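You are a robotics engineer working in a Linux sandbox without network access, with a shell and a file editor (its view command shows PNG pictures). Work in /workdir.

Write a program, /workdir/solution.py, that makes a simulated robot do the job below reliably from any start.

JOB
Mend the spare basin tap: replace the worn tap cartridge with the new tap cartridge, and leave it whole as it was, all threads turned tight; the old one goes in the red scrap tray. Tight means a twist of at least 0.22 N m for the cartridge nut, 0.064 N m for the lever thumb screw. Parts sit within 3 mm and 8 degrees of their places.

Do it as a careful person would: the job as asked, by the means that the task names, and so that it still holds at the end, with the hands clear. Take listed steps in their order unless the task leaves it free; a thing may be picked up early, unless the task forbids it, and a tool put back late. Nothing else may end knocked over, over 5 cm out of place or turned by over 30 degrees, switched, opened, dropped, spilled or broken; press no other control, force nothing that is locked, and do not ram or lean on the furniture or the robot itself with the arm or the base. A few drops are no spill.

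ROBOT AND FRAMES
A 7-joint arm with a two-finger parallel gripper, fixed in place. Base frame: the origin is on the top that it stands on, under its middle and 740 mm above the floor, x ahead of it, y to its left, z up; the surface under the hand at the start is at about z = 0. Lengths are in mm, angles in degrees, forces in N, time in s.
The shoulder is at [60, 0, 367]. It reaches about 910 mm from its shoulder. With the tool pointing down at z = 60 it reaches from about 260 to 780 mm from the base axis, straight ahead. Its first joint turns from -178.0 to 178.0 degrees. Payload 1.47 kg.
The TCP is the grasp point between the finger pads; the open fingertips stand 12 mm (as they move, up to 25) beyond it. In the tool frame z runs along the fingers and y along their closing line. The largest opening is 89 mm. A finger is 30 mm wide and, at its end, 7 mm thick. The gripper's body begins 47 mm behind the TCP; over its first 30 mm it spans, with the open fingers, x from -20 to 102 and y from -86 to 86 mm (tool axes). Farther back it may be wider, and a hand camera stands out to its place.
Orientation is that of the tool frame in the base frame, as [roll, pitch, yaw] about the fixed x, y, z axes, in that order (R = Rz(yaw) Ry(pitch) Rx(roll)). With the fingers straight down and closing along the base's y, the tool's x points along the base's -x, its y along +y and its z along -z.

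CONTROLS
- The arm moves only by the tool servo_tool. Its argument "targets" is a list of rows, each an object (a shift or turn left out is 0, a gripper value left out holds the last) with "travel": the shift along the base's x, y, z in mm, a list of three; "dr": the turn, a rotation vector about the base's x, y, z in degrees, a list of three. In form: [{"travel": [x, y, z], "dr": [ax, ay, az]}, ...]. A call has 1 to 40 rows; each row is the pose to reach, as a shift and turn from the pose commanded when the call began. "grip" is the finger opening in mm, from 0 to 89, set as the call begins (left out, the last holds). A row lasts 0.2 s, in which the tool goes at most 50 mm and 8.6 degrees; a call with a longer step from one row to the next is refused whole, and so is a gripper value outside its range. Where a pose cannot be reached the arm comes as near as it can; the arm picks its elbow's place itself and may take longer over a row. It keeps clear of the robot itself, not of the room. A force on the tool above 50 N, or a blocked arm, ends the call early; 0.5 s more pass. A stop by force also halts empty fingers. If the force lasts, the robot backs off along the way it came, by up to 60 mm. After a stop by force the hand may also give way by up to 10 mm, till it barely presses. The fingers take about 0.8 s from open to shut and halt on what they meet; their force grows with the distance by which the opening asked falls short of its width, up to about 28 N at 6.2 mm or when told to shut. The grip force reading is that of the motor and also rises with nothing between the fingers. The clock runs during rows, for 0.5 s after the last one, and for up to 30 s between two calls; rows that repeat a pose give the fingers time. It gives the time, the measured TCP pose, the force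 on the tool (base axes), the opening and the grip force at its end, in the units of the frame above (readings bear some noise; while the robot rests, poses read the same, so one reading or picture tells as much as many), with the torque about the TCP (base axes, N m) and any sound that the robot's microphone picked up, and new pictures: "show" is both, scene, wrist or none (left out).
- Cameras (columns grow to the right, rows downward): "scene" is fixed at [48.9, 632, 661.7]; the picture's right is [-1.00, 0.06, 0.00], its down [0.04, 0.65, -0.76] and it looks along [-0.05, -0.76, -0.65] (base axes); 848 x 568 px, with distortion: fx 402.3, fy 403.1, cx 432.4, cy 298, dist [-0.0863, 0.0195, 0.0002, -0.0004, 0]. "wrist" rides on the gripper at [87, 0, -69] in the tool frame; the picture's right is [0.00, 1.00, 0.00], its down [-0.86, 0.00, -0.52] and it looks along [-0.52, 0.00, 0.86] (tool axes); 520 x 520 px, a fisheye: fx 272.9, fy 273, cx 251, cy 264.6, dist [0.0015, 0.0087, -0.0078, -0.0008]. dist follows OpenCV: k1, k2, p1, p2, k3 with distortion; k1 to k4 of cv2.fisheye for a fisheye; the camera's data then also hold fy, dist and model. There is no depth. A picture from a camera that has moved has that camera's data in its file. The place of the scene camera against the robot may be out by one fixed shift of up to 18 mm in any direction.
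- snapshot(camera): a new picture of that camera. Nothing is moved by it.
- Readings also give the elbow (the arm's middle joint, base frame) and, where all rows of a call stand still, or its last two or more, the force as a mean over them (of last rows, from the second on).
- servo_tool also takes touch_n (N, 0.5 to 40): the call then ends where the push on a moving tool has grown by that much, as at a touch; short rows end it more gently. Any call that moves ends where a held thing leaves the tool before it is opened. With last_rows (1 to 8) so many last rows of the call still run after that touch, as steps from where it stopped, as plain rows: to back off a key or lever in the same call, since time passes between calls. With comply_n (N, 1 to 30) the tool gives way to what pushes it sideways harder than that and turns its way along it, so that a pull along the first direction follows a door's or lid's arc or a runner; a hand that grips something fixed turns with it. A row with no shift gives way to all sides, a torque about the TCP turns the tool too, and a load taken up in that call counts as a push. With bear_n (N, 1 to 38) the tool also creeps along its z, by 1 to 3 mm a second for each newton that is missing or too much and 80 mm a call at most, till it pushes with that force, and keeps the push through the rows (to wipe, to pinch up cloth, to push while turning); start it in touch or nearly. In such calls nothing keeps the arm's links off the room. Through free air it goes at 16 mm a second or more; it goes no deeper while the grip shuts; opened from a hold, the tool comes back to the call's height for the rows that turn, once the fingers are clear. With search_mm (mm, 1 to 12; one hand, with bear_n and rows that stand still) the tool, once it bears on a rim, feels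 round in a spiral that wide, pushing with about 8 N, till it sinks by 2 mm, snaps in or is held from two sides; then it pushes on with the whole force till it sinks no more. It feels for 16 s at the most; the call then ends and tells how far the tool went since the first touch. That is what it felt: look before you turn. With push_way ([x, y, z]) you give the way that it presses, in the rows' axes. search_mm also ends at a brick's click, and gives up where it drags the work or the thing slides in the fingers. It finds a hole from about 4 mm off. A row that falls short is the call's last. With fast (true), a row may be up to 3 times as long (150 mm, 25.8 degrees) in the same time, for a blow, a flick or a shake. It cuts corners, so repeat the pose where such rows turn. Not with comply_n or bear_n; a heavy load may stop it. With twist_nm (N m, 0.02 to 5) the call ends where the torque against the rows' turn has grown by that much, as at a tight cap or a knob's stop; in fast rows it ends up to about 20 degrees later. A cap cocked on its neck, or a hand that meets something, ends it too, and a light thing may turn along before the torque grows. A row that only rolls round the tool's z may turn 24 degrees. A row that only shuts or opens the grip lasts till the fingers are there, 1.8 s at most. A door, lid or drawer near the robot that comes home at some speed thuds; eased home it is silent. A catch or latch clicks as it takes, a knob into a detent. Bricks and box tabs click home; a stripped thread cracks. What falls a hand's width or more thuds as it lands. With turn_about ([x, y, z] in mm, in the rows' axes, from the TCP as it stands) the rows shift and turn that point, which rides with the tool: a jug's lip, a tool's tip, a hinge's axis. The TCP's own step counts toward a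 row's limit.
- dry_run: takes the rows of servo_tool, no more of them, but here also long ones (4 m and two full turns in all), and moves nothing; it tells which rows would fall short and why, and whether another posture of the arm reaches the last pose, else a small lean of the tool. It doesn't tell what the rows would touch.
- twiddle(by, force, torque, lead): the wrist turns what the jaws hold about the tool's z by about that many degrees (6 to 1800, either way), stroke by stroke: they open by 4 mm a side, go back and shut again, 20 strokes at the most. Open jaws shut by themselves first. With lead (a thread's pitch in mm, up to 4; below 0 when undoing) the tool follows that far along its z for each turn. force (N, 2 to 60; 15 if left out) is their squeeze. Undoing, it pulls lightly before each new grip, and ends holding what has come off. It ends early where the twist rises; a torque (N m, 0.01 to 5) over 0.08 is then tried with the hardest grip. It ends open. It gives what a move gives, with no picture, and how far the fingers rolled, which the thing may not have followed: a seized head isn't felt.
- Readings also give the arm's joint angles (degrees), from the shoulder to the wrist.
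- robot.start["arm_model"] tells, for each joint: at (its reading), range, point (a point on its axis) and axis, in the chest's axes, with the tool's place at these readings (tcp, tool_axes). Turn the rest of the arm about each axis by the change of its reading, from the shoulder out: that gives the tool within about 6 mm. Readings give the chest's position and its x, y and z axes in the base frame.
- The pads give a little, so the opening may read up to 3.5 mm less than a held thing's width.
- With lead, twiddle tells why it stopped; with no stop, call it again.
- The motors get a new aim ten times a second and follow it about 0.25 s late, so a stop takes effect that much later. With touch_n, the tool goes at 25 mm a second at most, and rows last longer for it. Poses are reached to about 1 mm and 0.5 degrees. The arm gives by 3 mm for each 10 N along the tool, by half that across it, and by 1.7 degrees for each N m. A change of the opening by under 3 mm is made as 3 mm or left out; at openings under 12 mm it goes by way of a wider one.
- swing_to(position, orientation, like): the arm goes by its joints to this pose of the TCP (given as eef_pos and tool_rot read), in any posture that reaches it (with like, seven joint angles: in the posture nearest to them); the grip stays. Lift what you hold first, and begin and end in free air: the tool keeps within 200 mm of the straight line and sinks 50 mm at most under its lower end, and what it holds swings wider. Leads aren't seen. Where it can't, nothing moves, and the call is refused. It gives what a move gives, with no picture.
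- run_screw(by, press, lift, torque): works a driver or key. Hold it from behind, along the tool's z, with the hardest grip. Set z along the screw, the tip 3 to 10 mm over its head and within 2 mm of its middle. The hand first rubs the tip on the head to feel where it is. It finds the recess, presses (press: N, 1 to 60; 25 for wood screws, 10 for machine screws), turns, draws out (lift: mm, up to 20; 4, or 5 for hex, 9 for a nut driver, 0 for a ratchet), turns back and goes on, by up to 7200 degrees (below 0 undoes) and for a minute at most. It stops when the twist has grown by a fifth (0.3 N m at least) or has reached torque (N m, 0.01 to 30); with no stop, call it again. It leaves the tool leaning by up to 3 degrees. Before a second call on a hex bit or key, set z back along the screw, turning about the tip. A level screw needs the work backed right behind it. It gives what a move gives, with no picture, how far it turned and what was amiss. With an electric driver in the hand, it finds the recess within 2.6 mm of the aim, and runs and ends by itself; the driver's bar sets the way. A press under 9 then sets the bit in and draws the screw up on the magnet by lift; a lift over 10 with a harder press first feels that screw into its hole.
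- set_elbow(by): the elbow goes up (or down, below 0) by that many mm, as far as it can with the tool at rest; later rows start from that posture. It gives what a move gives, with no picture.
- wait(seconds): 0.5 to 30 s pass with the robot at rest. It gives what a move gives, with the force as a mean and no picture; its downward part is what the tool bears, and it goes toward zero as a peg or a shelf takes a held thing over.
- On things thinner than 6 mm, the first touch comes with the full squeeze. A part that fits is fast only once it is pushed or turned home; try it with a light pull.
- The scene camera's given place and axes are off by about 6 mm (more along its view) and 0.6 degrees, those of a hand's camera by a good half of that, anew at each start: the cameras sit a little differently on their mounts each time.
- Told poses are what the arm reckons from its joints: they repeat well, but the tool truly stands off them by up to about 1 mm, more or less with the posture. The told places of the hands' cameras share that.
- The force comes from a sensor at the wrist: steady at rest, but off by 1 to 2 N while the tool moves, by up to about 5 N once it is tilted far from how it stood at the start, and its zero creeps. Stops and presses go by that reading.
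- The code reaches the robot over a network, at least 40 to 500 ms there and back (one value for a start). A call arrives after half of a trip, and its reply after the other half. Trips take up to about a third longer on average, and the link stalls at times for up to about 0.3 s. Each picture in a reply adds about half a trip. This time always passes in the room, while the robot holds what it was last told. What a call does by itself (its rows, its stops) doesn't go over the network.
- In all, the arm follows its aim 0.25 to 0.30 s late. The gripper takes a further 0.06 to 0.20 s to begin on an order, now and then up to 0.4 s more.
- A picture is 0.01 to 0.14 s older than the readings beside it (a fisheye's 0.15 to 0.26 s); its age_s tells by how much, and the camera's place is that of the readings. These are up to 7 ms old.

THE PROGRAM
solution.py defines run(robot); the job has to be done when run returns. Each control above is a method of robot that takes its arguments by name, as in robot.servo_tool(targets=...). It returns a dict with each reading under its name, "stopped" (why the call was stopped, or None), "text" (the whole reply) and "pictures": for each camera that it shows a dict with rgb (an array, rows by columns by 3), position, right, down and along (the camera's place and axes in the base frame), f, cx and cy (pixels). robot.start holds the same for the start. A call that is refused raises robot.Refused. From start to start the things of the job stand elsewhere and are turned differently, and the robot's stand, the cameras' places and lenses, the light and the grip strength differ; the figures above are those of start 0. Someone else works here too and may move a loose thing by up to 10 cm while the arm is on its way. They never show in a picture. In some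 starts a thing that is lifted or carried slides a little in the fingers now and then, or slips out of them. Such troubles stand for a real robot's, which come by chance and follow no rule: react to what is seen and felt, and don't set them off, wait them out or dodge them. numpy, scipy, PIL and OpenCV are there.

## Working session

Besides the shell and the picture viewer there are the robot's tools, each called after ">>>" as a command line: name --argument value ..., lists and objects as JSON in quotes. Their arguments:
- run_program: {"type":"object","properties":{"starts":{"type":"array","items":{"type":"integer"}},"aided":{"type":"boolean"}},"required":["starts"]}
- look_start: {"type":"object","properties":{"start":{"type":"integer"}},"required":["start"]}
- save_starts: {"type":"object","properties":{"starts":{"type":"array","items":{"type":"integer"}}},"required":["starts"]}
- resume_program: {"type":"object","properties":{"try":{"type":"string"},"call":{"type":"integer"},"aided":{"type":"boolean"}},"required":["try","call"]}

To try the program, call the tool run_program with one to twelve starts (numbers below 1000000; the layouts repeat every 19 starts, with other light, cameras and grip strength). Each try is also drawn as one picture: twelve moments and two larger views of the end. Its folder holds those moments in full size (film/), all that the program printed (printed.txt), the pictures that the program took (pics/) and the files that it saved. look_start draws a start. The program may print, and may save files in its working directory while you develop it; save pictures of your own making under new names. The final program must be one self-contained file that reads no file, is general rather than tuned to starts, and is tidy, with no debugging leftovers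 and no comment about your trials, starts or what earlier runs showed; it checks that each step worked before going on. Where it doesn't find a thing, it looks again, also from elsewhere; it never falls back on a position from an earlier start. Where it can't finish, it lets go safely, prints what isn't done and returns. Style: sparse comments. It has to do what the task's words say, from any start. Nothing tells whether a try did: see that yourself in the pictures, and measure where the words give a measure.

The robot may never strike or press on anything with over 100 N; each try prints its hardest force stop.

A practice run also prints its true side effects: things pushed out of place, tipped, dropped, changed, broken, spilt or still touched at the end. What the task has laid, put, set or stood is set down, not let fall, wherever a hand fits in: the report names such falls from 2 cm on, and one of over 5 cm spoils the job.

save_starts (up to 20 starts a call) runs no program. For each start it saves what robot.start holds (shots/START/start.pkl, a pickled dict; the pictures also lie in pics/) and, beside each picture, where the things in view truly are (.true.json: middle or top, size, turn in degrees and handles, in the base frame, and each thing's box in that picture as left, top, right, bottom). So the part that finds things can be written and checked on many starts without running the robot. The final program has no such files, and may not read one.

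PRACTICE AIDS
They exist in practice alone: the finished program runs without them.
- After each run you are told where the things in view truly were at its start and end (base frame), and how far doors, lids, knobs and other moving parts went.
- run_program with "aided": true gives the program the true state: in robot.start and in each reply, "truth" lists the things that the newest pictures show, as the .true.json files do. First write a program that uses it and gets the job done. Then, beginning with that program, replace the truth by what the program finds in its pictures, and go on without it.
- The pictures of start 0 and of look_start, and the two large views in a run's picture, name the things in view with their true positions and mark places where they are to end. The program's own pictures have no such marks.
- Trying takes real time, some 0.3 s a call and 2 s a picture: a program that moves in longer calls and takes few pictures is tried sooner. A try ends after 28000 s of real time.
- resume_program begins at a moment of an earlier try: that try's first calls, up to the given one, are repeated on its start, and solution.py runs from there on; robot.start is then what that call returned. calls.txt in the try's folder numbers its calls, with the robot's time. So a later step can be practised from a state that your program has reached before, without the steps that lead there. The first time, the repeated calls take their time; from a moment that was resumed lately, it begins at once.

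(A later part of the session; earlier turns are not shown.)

```bash
cd /workdir/runs; cut -c1-260 011_start8/printed.txt | grep -v "unscrew" | head -150
```

```text
   = find_board (np.float32(0.7735927), array([532., 486.,  16.]), np.float64(0.0))
   = find_board (np.float32(0.58361477), array([526., 498.,  16.]), np.float64(0.0))
#1 travel<locate_board<locate_tap  t1.6 p[370.5, 336.3, 379.7] r[179.9, 0.1, -179.9] F[0.0, 0.2, -0.1] M[-0.03, 0.0, 0.0] op88.9/0.1 j7 -133.0  
#2 travel<locate_board<locate_tap  t3.6 p[527.0, 481.7, 379.0] r[180.0, 0.0, -179.9] F[0.1, 0.0, -0.2] M[0.0, 0.01, 0.0] op88.9/0.0 j7 -133.4  ['out of reach, approached as far as the arm can: row 5 (row 5: the arm is stretched; short by 7.0 mm and 0.0 degrees
#3 look locate_board<locate_tap new c [275, 565, 45] y3 t0; dome [520, 485, 127] y180 t0; lever [520, 518, 162] y180 t0; screw [520, 485, 172] y180 t0; spare basin tap [520, 523, 66] y180 t0
   = find_board (np.float32(0.68414056), array([502., 498.,  16.]), np.float64(0.0))
   = find_plate (array([517., 510.,   0.]), np.float64(90.0))
#4 locate_tap  t8.9 p[518.8, 481.0, 296.5] r[180.0, 0.1, 20.9] F[-0.2, 0.1, 0.1] M[-0.01, -0.02, 0.0] op88.9/0.1 j7 18.7  
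#5 locate_tap  t12.6 p[512.9, 480.0, 239.3] r[-179.9, 0.1, -90.1] F[0.0, -0.1, -0.1] M[0.01, 0.0, 0.0] op88.9/0.1 j7 122.3  
#6 look locate_tap new c [275, 565, 45] y3 t0; dome [520, 485, 127] y180 t0; lever [520, 518, 162] y180 t0; screw [520, 485, 172] y180 t0; spare basin tap [520, 523, 66] y180 t0; red scrap tray [200, 450, 23] y180 t0
#7 locate_tap  t17.4 p[512.5, 480.0, 239.4] r[179.7, 0.1, 68.8] F[-0.1, 0.0, -0.2] M[0.0, -0.01, 0.0] op88.9/0.0 j7 -26.2  
#8 locate_tap  t21.1 p[511.9, 479.8, 239.6] r[179.9, 0.2, -179.9] F[0.0, -0.2, -0.2] M[0.03, 0.01, 0.0] op88.9/0.1 j7 -130.1  
#9 look locate_tap new c [275, 565, 45] y3 t0; dome [520, 485, 127] y180 t0; lever [520, 518, 162] y180 t0; screw [520, 485, 172] y180 t0; spare basin tap [520, 523, 66] y180 t0; red scrap tray [200, 450, 23] y180 t0
#10 locate_tap  t24.5 p[511.5, 479.9, 329.2] r[179.9, 0.0, 90.1] F[0.2, 0.2, -0.1] M[-0.03, 0.03, 0.0] op88.9/0.0 j7 -45.6  
#11 look locate_tap new c [275, 565, 45] y3 t0; dome [520, 485, 127] y180 t0; lever [520, 518, 162] y180 t0; screw [520, 485, 172] y180 t0; spare basin tap [520, 523, 66] y180 t0; red scrap tray [200, 450, 23] y180 t0
#12 locate_tap  t28.0 p[512.1, 480.0, 239.3] r[-180.0, 0.3, 0.0] F[0.0, 0.0, 0.0] M[0.0, 0.01, 0.0] op88.9/0.1 j7 38.2  
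#13 look locate_tap new c [275, 565, 45] y3 t0; dome [520, 485, 127] y180 t0; lever [520, 518, 162] y180 t0; screw [520, 485, 172] y180 t0; spare basin tap [520, 523, 66] y180 t0; red scrap tray [200, 450, 23] y180 t0
#14 locate_tap  t31.5 p[512.0, 480.6, 219.6] r[179.9, 0.1, 90.0] F[0.1, -0.1, -0.3] M[0.02, 0.01, 0.01] op88.9/0.1 j7 -45.7  
#15 look locate_tap new c [275, 565, 45] y3 t0; dome [520, 485, 127] y180 t0; lever [520, 518, 162] y180 t0; screw [520, 485, 172] y180 t0; spare basin tap [520, 523, 66] y180 t0; red scrap tray [200, 450, 23] y180 t0
   = fit_plate (array([519.75, 512.1 ,   0.  ]), np.float64(89.61683187468094), np.float64(0.7309027777777778))
   == locate_tap (array([519.58, 487.1 ,   0.  ]), np.float64(89.61683187468094), array([ 0.17, -2.89, -9.39]), array([-1.  ,  0.04,  0.65]), (array([206., 458.,   0.]), 180.0), array([277.02, 572.41,  12.  ]))
#16 travel<over_tap<centre_on_tap {'grip': 14} t33.0 p[514.7, 482.3, 219.0] r[179.9, 0.2, 89.6] F[-0.1, -0.2, -0.1] M[0.02, -0.01, 0.0] op13.7/0.1 j7 -45.3  
#17 look over_tap<centre_on_tap new c [275, 565, 45] y3 t0; dome [520, 485, 127] y180 t0; lever [520, 518, 162] y180 t0; screw [520, 485, 172] y180 t0; spare basin tap [520, 523, 66] y180 t0; red scrap tray [200, 450, 23] y180 t0
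   = fit_plate (array([519.2 , 512.29,   0.  ]), np.float64(89.71204236263969), np.float64(0.8125))
   == over_tap (array([519.07, 487.29,   0.  ]), np.float64(89.71204236263969))
#18 feel_top<centre_on_tap  t34.1 p[514.6, 482.4, 219.4] r[179.9, 0.1, 89.6] F[0.3, 0.0, 0.0] M[0.0, 0.05, 0.0] op13.7/0.1 j7 -45.3  
#19 feel_top<centre_on_tap {'grip': 14} t35.5 p[514.5, 482.3, 218.5] r[179.9, 0.1, 89.6] F[0.1, -0.2, 0.0] M[0.02, 0.01, 0.0] op13.7/0.0 j7 -45.3  
#20 touch<feel_top<centre_on_tap {'touch_n': 2.5} t37.9 p[514.5, 482.5, 207.8] r[179.9, 0.1, 89.6] F[-0.3, -0.3, 0.6] M[0.01, 0.0, 0.0] op13.7/0.1 j7 -45.3 stopped in row 8: touch 
#21 feel_top<centre_on_tap  t38.7 p[518.6, 487.5, 217.9] r[-179.8, 0.2, 89.6] F[-0.2, 0.2, -0.4] M[-0.02, 0.0, 0.01] op13.7/0.0 j7 -45.2  
   == feel_top 0.6000000000000227
#22 centre_on_tap {'grip': 40} t40.6 p[519.2, 487.8, 219.0] r[-179.8, 0.0, 89.6] F[-0.1, 0.0, -0.2] M[0.0, -0.01, -0.01] op39.8/0.0 j7 -45.3  
#23 centre_on_tap {'fast': True} t42.5 p[518.7, 487.6, 195.9] r[-179.8, -0.1, -0.2] F[0.2, -0.1, 0.0] M[0.02, 0.03, 0.0] op39.8/0.0 j7 38.8  
#24 grip<clasp<centre_on_tap {'grip': 0} t43.7 p[519.1, 485.5, 195.8] r[179.9, 0.0, -0.3] F[-1.1, -3.3, 1.1] M[-0.08, 0.05, -0.02] op21.8/27.9 j7 38.8  
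#25 grip<release<centre_on_tap {'grip': 40} t45.0 p[519.0, 487.7, 195.5] r[-179.6, 0.0, -0.3] F[0.2, 0.0, 0.1] M[0.0, 0.03, 0.0] op39.8/0.0 j7 38.7  
#26 centre_on_tap {'fast': True} t46.0 p[519.1, 485.2, 195.0] r[-179.7, 0.1, -0.3] F[0.0, 0.2, 0.1] M[-0.02, 0.0, 0.0] op39.8/0.1 j7 38.5  
#27 grip<clasp<centre_on_tap {'grip': 0} t47.3 p[519.1, 485.2, 195.2] r[-179.6, 0.0, -0.3] F[0.2, -0.1, 0.2] M[0.0, 0.04, 0.0] op21.8/27.9 j7 38.5  
#28 grip<release<centre_on_tap {'grip': 40} t48.6 p[519.1, 485.2, 195.2] r[-179.6, 0.0, -0.3] F[0.1, 0.1, 0.1] M[-0.02, 0.02, 0.0] op39.8/0.1 j7 38.5  
#29 centre_on_tap {'fast': True} t50.4 p[519.2, 485.2, 195.3] r[179.9, 0.1, 90.1] F[0.1, 0.2, -0.1] M[-0.03, 0.02, -0.01] op39.8/0.1 j7 -45.2  
#30 grip<clasp<centre_on_tap {'grip': 0} t51.7 p[520.4, 484.9, 195.7] r[179.8, 0.1, 90.0] F[2.5, 0.8, -0.1] M[0.03, -0.05, 0.02] op21.8/27.9 j7 -45.2  
#31 grip<release<centre_on_tap {'grip': 40} t53.0 p[518.8, 485.7, 195.2] r[-179.7, 0.1, 90.0] F[-0.2, -0.1, -0.2] M[0.01, -0.03, 0.0] op39.8/0.0 j7 -45.3  
#32 centre_on_tap {'fast': True} t54.0 p[519.8, 485.5, 195.0] r[-179.7, 0.1, 90.0] F[-0.2, 0.0, -0.1] M[-0.01, -0.02, 0.0] op39.8/0.1 j7 -45.3  
#33 grip<clasp<centre_on_tap {'grip': 0} t55.5 p[520.5, 485.5, 195.1] r[-179.8, 0.1, 90.0] F[2.3, 0.6, -0.2] M[0.02, -0.05, 0.0] op21.8/28.1 j7 -45.3  
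#34 grip<release<centre_on_tap {'grip': 40} t56.7 p[520.5, 485.5, 195.1] r[-179.8, 0.1, 90.0] F[-0.1, 0.1, -0.1] M[-0.01, 0.0, 0.0] op39.8/0.1 j7 -45.3  
   == centre_on_tap (array([520.5 , 485.19,   0.  ]), array([ 1.43, -2.1 ,  0.  ]), np.float64(0.6000000000000227))
#35 travel<over_tap<hold_on_tap  t57.6 p[519.3, 485.5, 218.7] r[-179.8, 0.1, 90.0] F[0.2, 0.1, -0.5] M[-0.02, 0.04, 0.0] op39.8/0.1 j7 -45.1  
#36 travel<over_tap<hold_on_tap {'grip': 40} t58.7 p[520.0, 485.3, 219.7] r[-179.8, 0.1, 90.0] F[0.1, 0.0, 0.0] M[0.0, 0.01, 0.0] op39.8/0.1 j7 -45.2  
   = fit_plate (array([519.62, 511.92,   0.  ]), np.float64(89.62248639949073), np.float64(0.8020833333333334))
   == over_tap (array([520.88, 484.82,   0.  ]), np.float64(89.62248639949073))
#68 travel<park  t107.7 p[523.5, 483.8, 220.1] r[-179.6, 0.2, -177.7] F[-0.1, -0.2, -0.1] M[0.02, 0.0, 0.0] op21.8/28.3 j7 -130.2  
#69 travel<park  t111.0 p[383.6, 486.2, 220.1] r[-179.5, 0.1, 88.9] F[0.0, 0.1, 0.0] M[-0.02, 0.01, -0.01] op21.8/27.6 j7 -32.8  
#70 put_down<park  t112.6 p[383.9, 486.0, 70.2] r[-179.5, 0.1, 89.0] F[0.1, 0.1, -0.1] M[-0.01, 0.01, -0.01] op21.8/27.8 j7 -33.4  
#71 touch<put_down<park {'touch_n': 2} t115.7 p[384.0, 487.1, 46.1] r[-179.5, 0.1, 89.0] F[0.1, 0.2, 0.3] M[-0.01, 0.01, 0.0] op21.8/27.6 j7 -33.2 stopped in row 12: touch 
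#72 grip<release<put_down {'grip': 40} t117.1 p[384.1, 486.7, 45.7] r[180.0, 0.1, 89.0] F[-0.2, 0.1, 0.0] M[-0.02, -0.03, 0.0] op39.8/0.0 j7 -32.8  
#73 put_down<park  t118.6 p[383.9, 486.8, 100.3] r[180.0, 0.1, 89.0] F[-0.4, -0.1, -0.1] M[0.0, -0.05, -0.01] op39.8/0.0 j7 -32.5  
#74 look sight<park new c [275, 565, 45] y3 t0; dome [520, 485, 127] y-180 t0; lever [520, 517, 162] y-180 t0; screw [383, 486, 22] y117 t0; spare basin tap [520, 523, 66] y-180 t0; red scrap tray [200, 450, 23] y-180 t0
   == sight ((array([381.75, 490.85,  12.  ]), np.float64(-91.00043633519284)), [])
#75 travel<over_tap<hold_on_tap  t120.1 p[384.3, 486.2, 220.5] r[180.0, 0.0, 89.0] F[-0.2, 0.2, 0.2] M[-0.04, -0.04, -0.01] op39.8/0.0 j7 -32.3  
#76 travel<over_tap<hold_on_tap {'grip': 60} t122.3 p[520.0, 484.8, 219.8] r[-179.9, 0.0, 89.4] F[-0.1, 0.0, -0.1] M[0.01, -0.01, -0.01] op59.7/0.0 j7 -42.8  
#77 look over_tap<hold_on_tap<pull_off new c [275, 565, 45] y3 t0; dome [520, 485, 127] y-180 t0; lever [520, 517, 162] y-180 t0; screw [383, 486, 22] y117 t0; spare basin tap [520, 523, 66] y-180 t0; red scrap tray [200, 450, 23] y-180 t0
   = fit_plate (array([518.68, 512.39,   0.  ]), np.float64(89.63245164328703), np.float64(0.8020833333333334))
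   == over_tap (array([519.94, 485.29,   0.  ]), np.float64(89.63245164328703))
#78 hold_on_tap<pull_off  t124.2 p[520.1, 485.3, 204.5] r[-179.9, 0.0, 89.4] F[-0.1, 0.0, -0.2] M[0.0, -0.01, -0.01] op59.7/0.1 j7 -43.5  
#79 touch<hold_on_tap<pull_off {'touch_n': 4} t126.1 p[520.3, 484.1, 175.0] r[-179.9, 0.0, 89.4] F[-0.2, 0.0, -0.2] M[-0.02, -0.02, 0.0] op59.7/0.1 j7 -43.6  
#80 grip<clasp<pull_off {'grip': 0} t127.9 p[520.6, 484.1, 175.0] r[-180.0, 0.0, 89.4] F[-0.1, -0.2, 0.2] M[0.01, 0.0, 0.0] op42.1/27.7 j7 -43.6  
#81 pull_off {'touch_n': 14} t130.0 p[520.1, 484.9, 188.8] r[-180.0, 0.0, 89.4] F[0.0, 0.1, -1.3] M[-0.04, -0.01, -0.01] op42.1/27.3 j7 -43.4  ['heard: pop']
#82 pull_off  t131.1 p[520.2, 485.0, 200.3] r[-180.0, 0.0, 89.4] F[0.0, 0.1, -1.5] M[-0.04, 0.0, 0.0] op42.1/26.9 j7 -43.4  
#83 travel<park  t132.1 p[519.9, 485.0, 220.8] r[-180.0, 0.0, 89.4] F[0.1, 0.2, -0.8] M[-0.04, 0.01, 0.0] op42.1/27.7 j7 -43.3  
#84 travel<park  t133.8 p[382.0, 547.2, 220.5] r[180.0, 0.1, 89.6] F[-0.1, -0.2, -1.3] M[0.01, 0.0, 0.0] op42.1/27.2 j7 -29.4  
#85 put_down<park  t135.4 p[382.6, 547.2, 64.3] r[180.0, 0.1, 89.5] F[-0.3, -0.2, -1.3] M[0.01, -0.03, -0.01] op42.1/27.2 j7 -29.7  
#86 touch<put_down<park {'touch_n': 2} t138.4 p[382.1, 547.5, 40.6] r[180.0, 0.1, 89.5] F[0.0, 0.3, 0.1] M[-0.01, -0.01, -0.01] op42.1/27.8 j7 -29.5 stopped in row 12: touch 
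#87 grip<release<put_down {'grip': 60} t139.8 p[382.1, 547.4, 40.5] r[180.0, 0.1, 89.5] F[-0.1, 0.0, 0.0] M[0.0, -0.02, -0.01] op60.5/0.0 j7 -29.5  
#88 put_down<park  t141.2 p[382.2, 547.7, 95.2] r[180.0, 0.0, 89.5] F[-0.1, 0.4, 0.0] M[-0.06, -0.01, -0.01] op60.5/0.1 j7 -29.4  
#89 look sight<park new c [275, 565, 45] y3 t0; dome [520, 485, 127] y-180 t0; lever [382, 580, 27] y-180 t0; screw [383, 486, 22] y117 t0; worn c [520, 487, 127] y-180 t0; spare basin tap [520, 523, 66] y-180 t0; red scrap tray [200, 450, 23] y-180 t0
   == sight ((array([380.6 , 551.75,  12.  ]), np.float64(-90.0)), [array([-3.71, -2.32,  0.  ])])
#90 travel<over_tap<hold_on_tap  t143.1 p[382.2, 547.6, 220.3] r[180.0, 0.0, 89.5] F[0.0, -0.1, -0.2] M[0.01, 0.0, -0.01] op60.5/0.0 j7 -29.1  
#91 travel<over_tap<hold_on_tap {'grip': 66} t144.9 p[520.1, 485.2, 219.5] r[180.0, 0.1, 89.5] F[-0.2, 0.0, -0.2] M[-0.01, -0.03, -0.01] op66.3/0.0 j7 -42.5  
#92 look over_tap<hold_on_tap<pull_off new c [275, 565, 45] y3 t0; c nut [520, 485, 124] y-180 t0; dome [520, 485, 127] y-180 t0; lever [382, 580, 27] y-180 t0; screw [383, 486, 22] y117 t0; worn c [520, 487, 127] y-180 t0; spare basin tap [520, 523, 66] y-180
   = fit_plate (array([519.25, 512.17,   0.  ]), np.float64(89.52890163911034), np.float64(0.8125))
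   == over_tap (array([520.47, 485.07,   0.  ]), np.float64(89.52890163911034))
#93 hold_on_tap<pull_off  t147.0 p[521.2, 484.8, 170.2] r[180.0, 0.1, 89.5] F[0.0, 0.0, 0.1] M[-0.02, 0.0, -0.01] op66.3/0.1 j7 -43.3  
#94 touch<hold_on_tap<pull_off {'touch_n': 4} t149.7 p[520.0, 485.5, 140.8] r[180.0, 0.1, 89.5] F[-0.1, 0.0, -0.1] M[-0.01, -0.01, 0.0] op66.3/0.1 j7 -43.1  
#95 grip<clasp<pull_off {'grip': 0} t151.5 p[520.6, 485.0, 140.5] r[179.9, 0.1, 89.5] F[0.1, -0.2, 0.2] M[0.0, -0.01, -0.01] op48.8/27.8 j7 -43.1  
#96 pull_off {'touch_n': 14} t153.5 p[520.2, 485.1, 154.5] r[179.9, 0.1, 89.5] F[-0.2, 0.0, -0.5] M[0.0, -0.02, -0.01] op48.8/28.0 j7 -43.1  ['heard: pop']
#97 pull_off  t155.4 p[520.5, 484.6, 200.0] r[179.9, 0.1, 89.5] F[-0.2, -0.1, -0.6] M[0.01, -0.01, -0.01] op48.8/28.2 j7 -43.0  
#98 travel<park  t156.5 p[521.0, 485.0, 220.3] r[179.9, 0.0, 89.5] F[-0.1, 0.1, -0.2] M[-0.02, -0.01, 0.0] op48.8/27.5 j7 -42.9  
#99 travel<park  t158.1 p[381.3, 417.6, 220.2] r[179.9, 0.1, 89.6] F[0.1, -0.1, -0.4] M[0.01, 0.02, -0.01] op48.8/27.4 j7 -36.3  
#100 put_down<park  t159.6 p[382.3, 418.1, 71.1] r[179.9, 0.0, 89.5] F[-0.4, -0.2, -0.4] M[0.03, -0.06, 0.0] op48.8/27.7 j7 -36.5  
#101 touch<put_down<park {'touch_n': 2} t162.8 p[382.4, 418.2, 45.3] r[179.9, 0.1, 89.5] F[-0.4, -0.4, 0.5] M[0.04, -0.04, 0.0] op48.8/27.2 j7 -36.3 stopped in row 13: touch 
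#102 grip<release<put_down {'grip': 66} t163.6 p[382.5, 418.1, 45.2] r[180.0, 0.1, 89.5] F[-0.4, -0.1, -0.1] M[0.02, -0.06, 0.0] op65.9/0.0 j7 -36.3  
#103 put_down<park  t165.1 p[381.3, 417.8, 100.3] r[179.9, 0.0, 89.5] F[-0.1, 0.1, -0.2] M[-0.01, -0.01, 0.0] op65.9/0.0 j7 -36.1  
#104 look sight<park new c [275, 565, 45] y3 t0; c nut [520, 485, 124] y-180 t0; dome [382, 418, 32] y-180 t0; lever [382, 580, 27] y-180 t0; screw [383, 486, 22] y117 t0; spare basin tap [520, 523, 66] y-180 t0; red scrap tray [200, 450, 23] y-180 t0
   == sight ((array([380.15, 421.45,  12.  ]), np.float64(-90.4999127334931)), [array([-3.71, -2.32,  0.  ]), array([-4.24, -1.54,  0.  ])])
#105 travel<over_tap<hold_on_tap  t166.7 p[381.8, 417.6, 219.8] r[179.9, 0.0, 89.5] F[0.0, -0.1, 0.0] M[0.01, 0.01, 0.0] op65.9/0.1 j7 -36.3  
#106 travel<over_tap<hold_on_tap {'grip': 59} t168.3 p[520.0, 484.7, 219.3] r[180.0, 0.1, 89.5] F[-0.3, 0.0, -0.1] M[0.0, -0.05, -0.01] op58.9/0.1 j7 -42.2  
   = fit_plate (array([520.08, 511.87,   0.  ]), np.float64(89.60318044775545), np.float64(0.8020833333333334))
   == over_tap (array([521.34, 484.77,   0.  ]), np.float64(89.60318044775545))
#138 travel<park  t220.3 p[521.0, 484.3, 219.4] r[-180.0, 0.0, -177.1] F[-0.3, -0.1, -1.1] M[0.02, -0.04, 0.0] op42.1/27.3 j7 -128.8  
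#139 travel<park  t223.6 p[171.9, 557.6, 220.0] r[-179.9, -0.1, 89.8] F[-0.3, -0.3, -0.8] M[0.05, -0.04, 0.0] op42.1/27.9 j7 -7.1  
#140 put_down<park  t225.2 p[171.8, 557.6, 66.5] r[-179.9, -0.1, 89.8] F[-0.1, -0.1, -0.6] M[0.01, -0.02, -0.01] op42.1/27.7 j7 -4.1  
#141 touch<put_down<park {'touch_n': 2} t228.2 p[172.1, 558.3, 42.4] r[-179.9, -0.1, 89.8] F[-0.2, 0.0, 0.0] M[0.04, -0.05, 0.0] op42.1/27.7 j7 -3.7 stopped in row 12: touch 
#142 grip<release<put_down {'grip': 59} t229.6 p[172.0, 558.3, 42.4] r[-179.9, -0.1, 89.8] F[-0.2, -0.3, 0.0] M[0.05, -0.03, 0.0] op59.3/0.0 j7 -3.7  
#143 put_down<park  t231.1 p[171.9, 557.7, 96.8] r[-179.9, -0.1, 89.8] F[0.0, 0.0, -0.1] M[0.0, 0.0, 0.0] op59.3/0.1 j7 -4.4  
#144 look sight<park new c [275, 565, 45] y3 t0; c nut [172, 557, 25] y128 t0; dome [382, 418, 32] y-180 t0; lever [382, 580, 27] y-180 t0; screw [384, 486, 22] y117 t0; red scrap tray [200, 450, 23] y-180 t0; spare basin tap [520, 523, 66] y-180 t0
   == sight ((array([170.1 , 561.05,  12.  ]), np.float64(-90.19991273349311)), [array([-3.71, -2.32,  0.  ]), array([-4.24, -1.54,  0.  ]), array([-3.23, -2.28,  0.  ])])
#145 travel<over_tap<hold_on_tap  t232.8 p[171.9, 557.1, 219.9] r[-180.0, -0.1, 89.8] F[-0.3, -0.2, -0.4] M[0.02, -0.04, 0.0] op59.3/0.0 j7 -6.4  
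#146 travel<over_tap<hold_on_tap {'grip': 28} t235.4 p[521.5, 483.6, 219.6] r[180.0, -0.2, 89.3] F[-0.1, -0.1, 0.0] M[0.01, -0.01, 0.0] op28.5/0.0 j7 -40.7  
#147 look over_tap<hold_on_tap<pull_off new c [275, 565, 45] y3 t0; c nut [172, 557, 25] y128 t0; dome [382, 418, 32] y-180 t0; lever [382, 580, 27] y-180 t0; screw [384, 486, 22] y117 t0; worn c [520, 486, 128] y-180 t0; spare basin tap [520, 523, 66] y-180 t
   = fit_plate (array([519.38, 512.08,   0.  ]), np.float64(89.55678859656892), np.float64(0.8125))
   == over_tap (array([520.62, 484.98,   0.  ]), np.float64(89.55678859656892))
#148 hold_on_tap<pull_off  t236.6 p[520.6, 484.7, 194.6] r[180.0, -0.1, 89.3] F[0.0, 0.0, -0.7] M[-0.02, 0.02, 0.0] op28.5/0.2 j7 -40.5  
#149 touch<hold_on_tap<pull_off {'touch_n': 4} t238.5 p[520.9, 484.5, 165.0] r[180.0, -0.1, 89.3] F[-0.5, 0.0, 0.0] M[0.0, -0.07, 0.0] op28.5/0.1 j7 -40.3  
#150 grip<clasp<pull_off {'grip': 0} t239.8 p[520.8, 484.4, 164.8] r[180.0, -0.1, 89.3] F[-0.3, 0.0, -0.1] M[-0.01, -0.03, 0.0] op10.1/27.9 j7 -40.3  
#151 pull_off {'touch_n': 14} t241.8 p[520.6, 484.8, 178.4] r[180.0, -0.1, 89.3] F[-0.5, -0.2, -0.5] M[0.02, -0.07, 0.0] op10.1/28.2 j7 -40.3  
#152 pull_off  t243.1 p[520.2, 484.7, 200.3] r[180.0, -0.1, 89.3] F[-0.1, -0.3, -0.9] M[0.03, -0.01, 0.0] op10.1/28.4 j7 -40.4  
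#153 travel<scrap  t244.1 p[520.4, 484.4, 219.7] r[180.0, -0.1, 89.3] F[-0.3, -0.1, -0.4] M[0.02, -0.04, 0.0] op10.1/27.6 j7 -40.4  
#154 travel<scrap  t246.3 p[205.2, 457.2, 219.8] r[180.0, -0.1, 89.3] F[0.0, 0.0, -0.4] M[0.0, 0.0, 0.0] op10.1/27.3 j7 -14.0  
#155 look scrap new c [275, 565, 45] y3 t0; c nut [172, 557, 25] y128 t0; dome [382, 418, 32] y-180 t0; lever [382, 580, 27] y-180 t0; screw [384, 486, 22] y117 t0; worn c [205, 459, 183] y180 t0; red scrap tray [200, 450, 23] y-180 t0; spare basin tap [520, 5
#156 travel<scrap  t247.4 p[201.0, 454.4, 219.7] r[180.0, -0.1, 89.4] F[0.0, 0.0, -0.5] M[0.0, 0.01, -0.01] op10.1/28.1 j7 -13.8  
#157 put_down<scrap  t248.7 p[200.6, 454.6, 110.5] r[179.9, 0.1, 89.3] F[-0.1, 0.0, -0.5] M[0.0, -0.01, 0.0] op10.1/28.0 j7 -9.7  
#158 touch<put_down<scrap {'touch_n': 2} t251.9 p[201.3, 455.4, 85.7] r[179.9, 0.1, 89.3] F[-0.2, -0.4, 0.5] M[0.03, -0.03, 0.0] op10.1/28.2 j7 -8.5 stopped in row 13: touch 
#159 grip<release<put_down {'grip': 28} t253.3 p[201.5, 454.7, 85.6] r[179.9, 0.1, 89.3] F[-0.3, -0.1, -0.3] M[0.01, -0.04, 0.0] op28.1/0.1 j7 -8.5  
#160 put_down<scrap  t254.8 p[200.7, 454.7, 140.2] r[179.9, 0.1, 89.3] F[-0.1, -0.2, -0.1] M[0.03, -0.01, 0.0] op28.1/0.0 j7 -10.6  
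#161 travel  t255.8 p[200.4, 454.6, 220.3] r[179.8, 0.0, 89.3] F[-0.4, -0.2, -0.2] M[0.03, -0.05, 0.0] op28.1/0.1 j7 -13.7  
#162 travel  t256.9 p[200.3, 454.6, 219.9] r[179.9, 0.1, 89.3] F[-0.3, 0.0, -0.2] M[-0.01, -0.03, 0.0] op28.1/0.0 j7 -13.7  
#163 look fetch_cartridge new c [275, 565, 45] y3 t0; c nut [172, 557, 25] y128 t0; dome [382, 418, 32] y-180 t0; lever [382, 580, 27] y-180 t0; screw [384, 486, 22] y117 t0; worn c [201, 456, 49] y180 t0; red scrap tray [200, 450, 23] y-180 t0; spare basin ta
#164 travel<fetch_cartridge {'grip': 30} t259.0 p[276.0, 569.3, 219.2] r[179.9, 0.2, 44.8] F[-0.5, 0.0, -0.2] M[0.0, -0.06, 0.0] op30.8/0.1 j7 27.4  
#165 fetch_cartridge  t260.3 p[276.5, 569.6, 139.6] r[179.9, 0.1, 45.0] F[-0.1, -0.2, -0.2] M[0.03, -0.02, 0.0] op30.8/0.1 j7 28.1  
#166 look fetch_cartridge new c [275, 565, 45] y3 t0; c nut [172, 557, 25] y128 t0; dome [382, 418, 32] y-180 t0; lever [382, 580, 27] y-180 t0; screw [384, 486, 22] y117 t0; worn c [201, 456, 49] y180 t0; red scrap tray [200, 450, 23] y-180 t0; spare basin ta
#167 fetch_cartridge  t263.7 p[276.1, 570.0, 139.6] r[-180.0, 0.0, 135.0] F[-0.2, -0.3, -0.1] M[0.05, -0.03, 0.0] op30.8/0.0 j7 -53.4  
#168 look fetch_cartridge new c [275, 565, 45] y3 t0; c nut [172, 557, 25] y128 t0; dome [382, 418, 32] y-180 t0; lever [382, 580, 27] y-180 t0; screw [384, 486, 22] y117 t0; worn c [201, 456, 49] y180 t0; red scrap tray [200, 450, 23] y-180 t0; spare basin ta
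   = fit_cartridge (array([273.71, 569.01,  12.  ]), np.float64(268.6069558476941), np.float64(0.9443687444879038))
#169 fetch_cartridge  t267.0 p[273.2, 568.1, 130.3] r[179.8, 0.0, 88.7] F[-0.2, -0.3, 0.0] M[0.03, -0.02, 0.0] op30.8/0.1 j7 -11.0  
#170 look fetch_cartridge new c [275, 565, 45] y3 t0; c nut [172, 557, 25] y128 t0; dome [382, 418, 32] y-180 t0; lever [382, 580, 27] y-180 t0; screw [384, 486, 22] y117 t0; worn c [201, 456, 49] y180 t0; red scrap tray [200, 450, 23] y-180 t0; spare basin ta
   = fit_cartridge (array([273.83, 569.7 ,  12.  ]), np.float64(98.5831993765546), np.float64(0.9086665623073968))
#171 take<fetch_cartridge  t268.5 p[276.0, 565.2, 130.3] r[179.8, -0.1, 88.7] F[-0.3, -0.1, -0.1] M[0.02, -0.05, 0.0] op30.8/0.0 j7 -11.4  
#172 take<fetch_cartridge  t269.4 p[276.1, 565.4, 116.2] r[179.8, 0.0, 88.8] F[-0.3, -0.1, 0.0] M[0.01, -0.03, 0.0] op30.8/0.0 j7 -11.1  
#173 touch<take<fetch_cartridge {'touch_n': 4} t271.5 p[276.1, 565.4, 81.3] r[179.8, 0.0, 88.7] F[-0.4, -0.1, -0.1] M[0.02, -0.06, 0.0] op30.8/0.0 j7 -10.5  
#174 grip<clasp<take {'grip': 0} t272.7 p[275.9, 565.3, 81.2] r[179.8, 0.0, 88.7] F[-0.4, -0.2, 0.0] M[0.03, -0.05, 0.0] op10.1/28.0 j7 -10.5  
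#175 take<fetch_cartridge  t273.8 p[275.6, 564.5, 101.1] r[179.8, 0.0, 88.7] F[-0.2, -0.1, -0.6] M[0.01, -0.03, 0.0] op10.1/27.4 j7 -10.8  
#176 travel<over_tap<lower_on  t275.1 p[274.8, 565.0, 219.4] r[179.8, 0.1, 88.8] F[-0.1, 0.1, -0.6] M[-0.02, -0.01, 0.0] op10.1/28.2 j7 -12.7  
#177 travel<over_tap<lower_on  t279.7 p[488.5, 495.1, 220.2] r[-179.8, 0.0, -67.2] F[-0.1, -0.3, -0.6] M[0.04, -0.01, 0.0] op10.1/27.8 j7 110.4  
#178 travel<over_tap<lower_on  t281.2 p[520.0, 483.7, 220.1] r[-179.8, 0.0, -90.6] F[-0.3, -0.3, -0.5] M[0.05, -0.04, 0.0] op10.1/28.0 j7 129.7  
#179 look over_tap<lower_on new c [520, 482, 184] y179 t0; c nut [172, 557, 25] y128 t0; dome [382, 418, 32] y-180 t0; lever [382, 580, 27] y-180 t0; screw [384, 486, 22] y117 t0; worn c [201, 456, 49] y180 t0; spare basin tap [520, 523, 66] y-180 t0; red scra
   = fit_plate (array([519.75, 512.67,   0.  ]), np.float64(89.66855377374101), np.float64(0.8541666666666666))
   == over_tap (array([521.03, 485.57,   0.  ]), np.float64(89.66855377374101))
#180 lower_on  t282.4 p[520.7, 485.2, 194.2] r[-179.8, 0.0, -90.5] F[-0.4, -0.1, -0.2] M[0.01, -0.06, 0.0] op10.1/27.9 j7 129.4  
#181 touch<lower_on {'touch_n': 3} t284.0 p[520.7, 484.8, 187.9] r[-179.8, 0.0, -90.5] F[-0.3, -0.2, 0.5] M[0.03, -0.06, 0.0] op10.1/27.7 j7 129.3 stopped in row 4: touch 
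Not done: new
```

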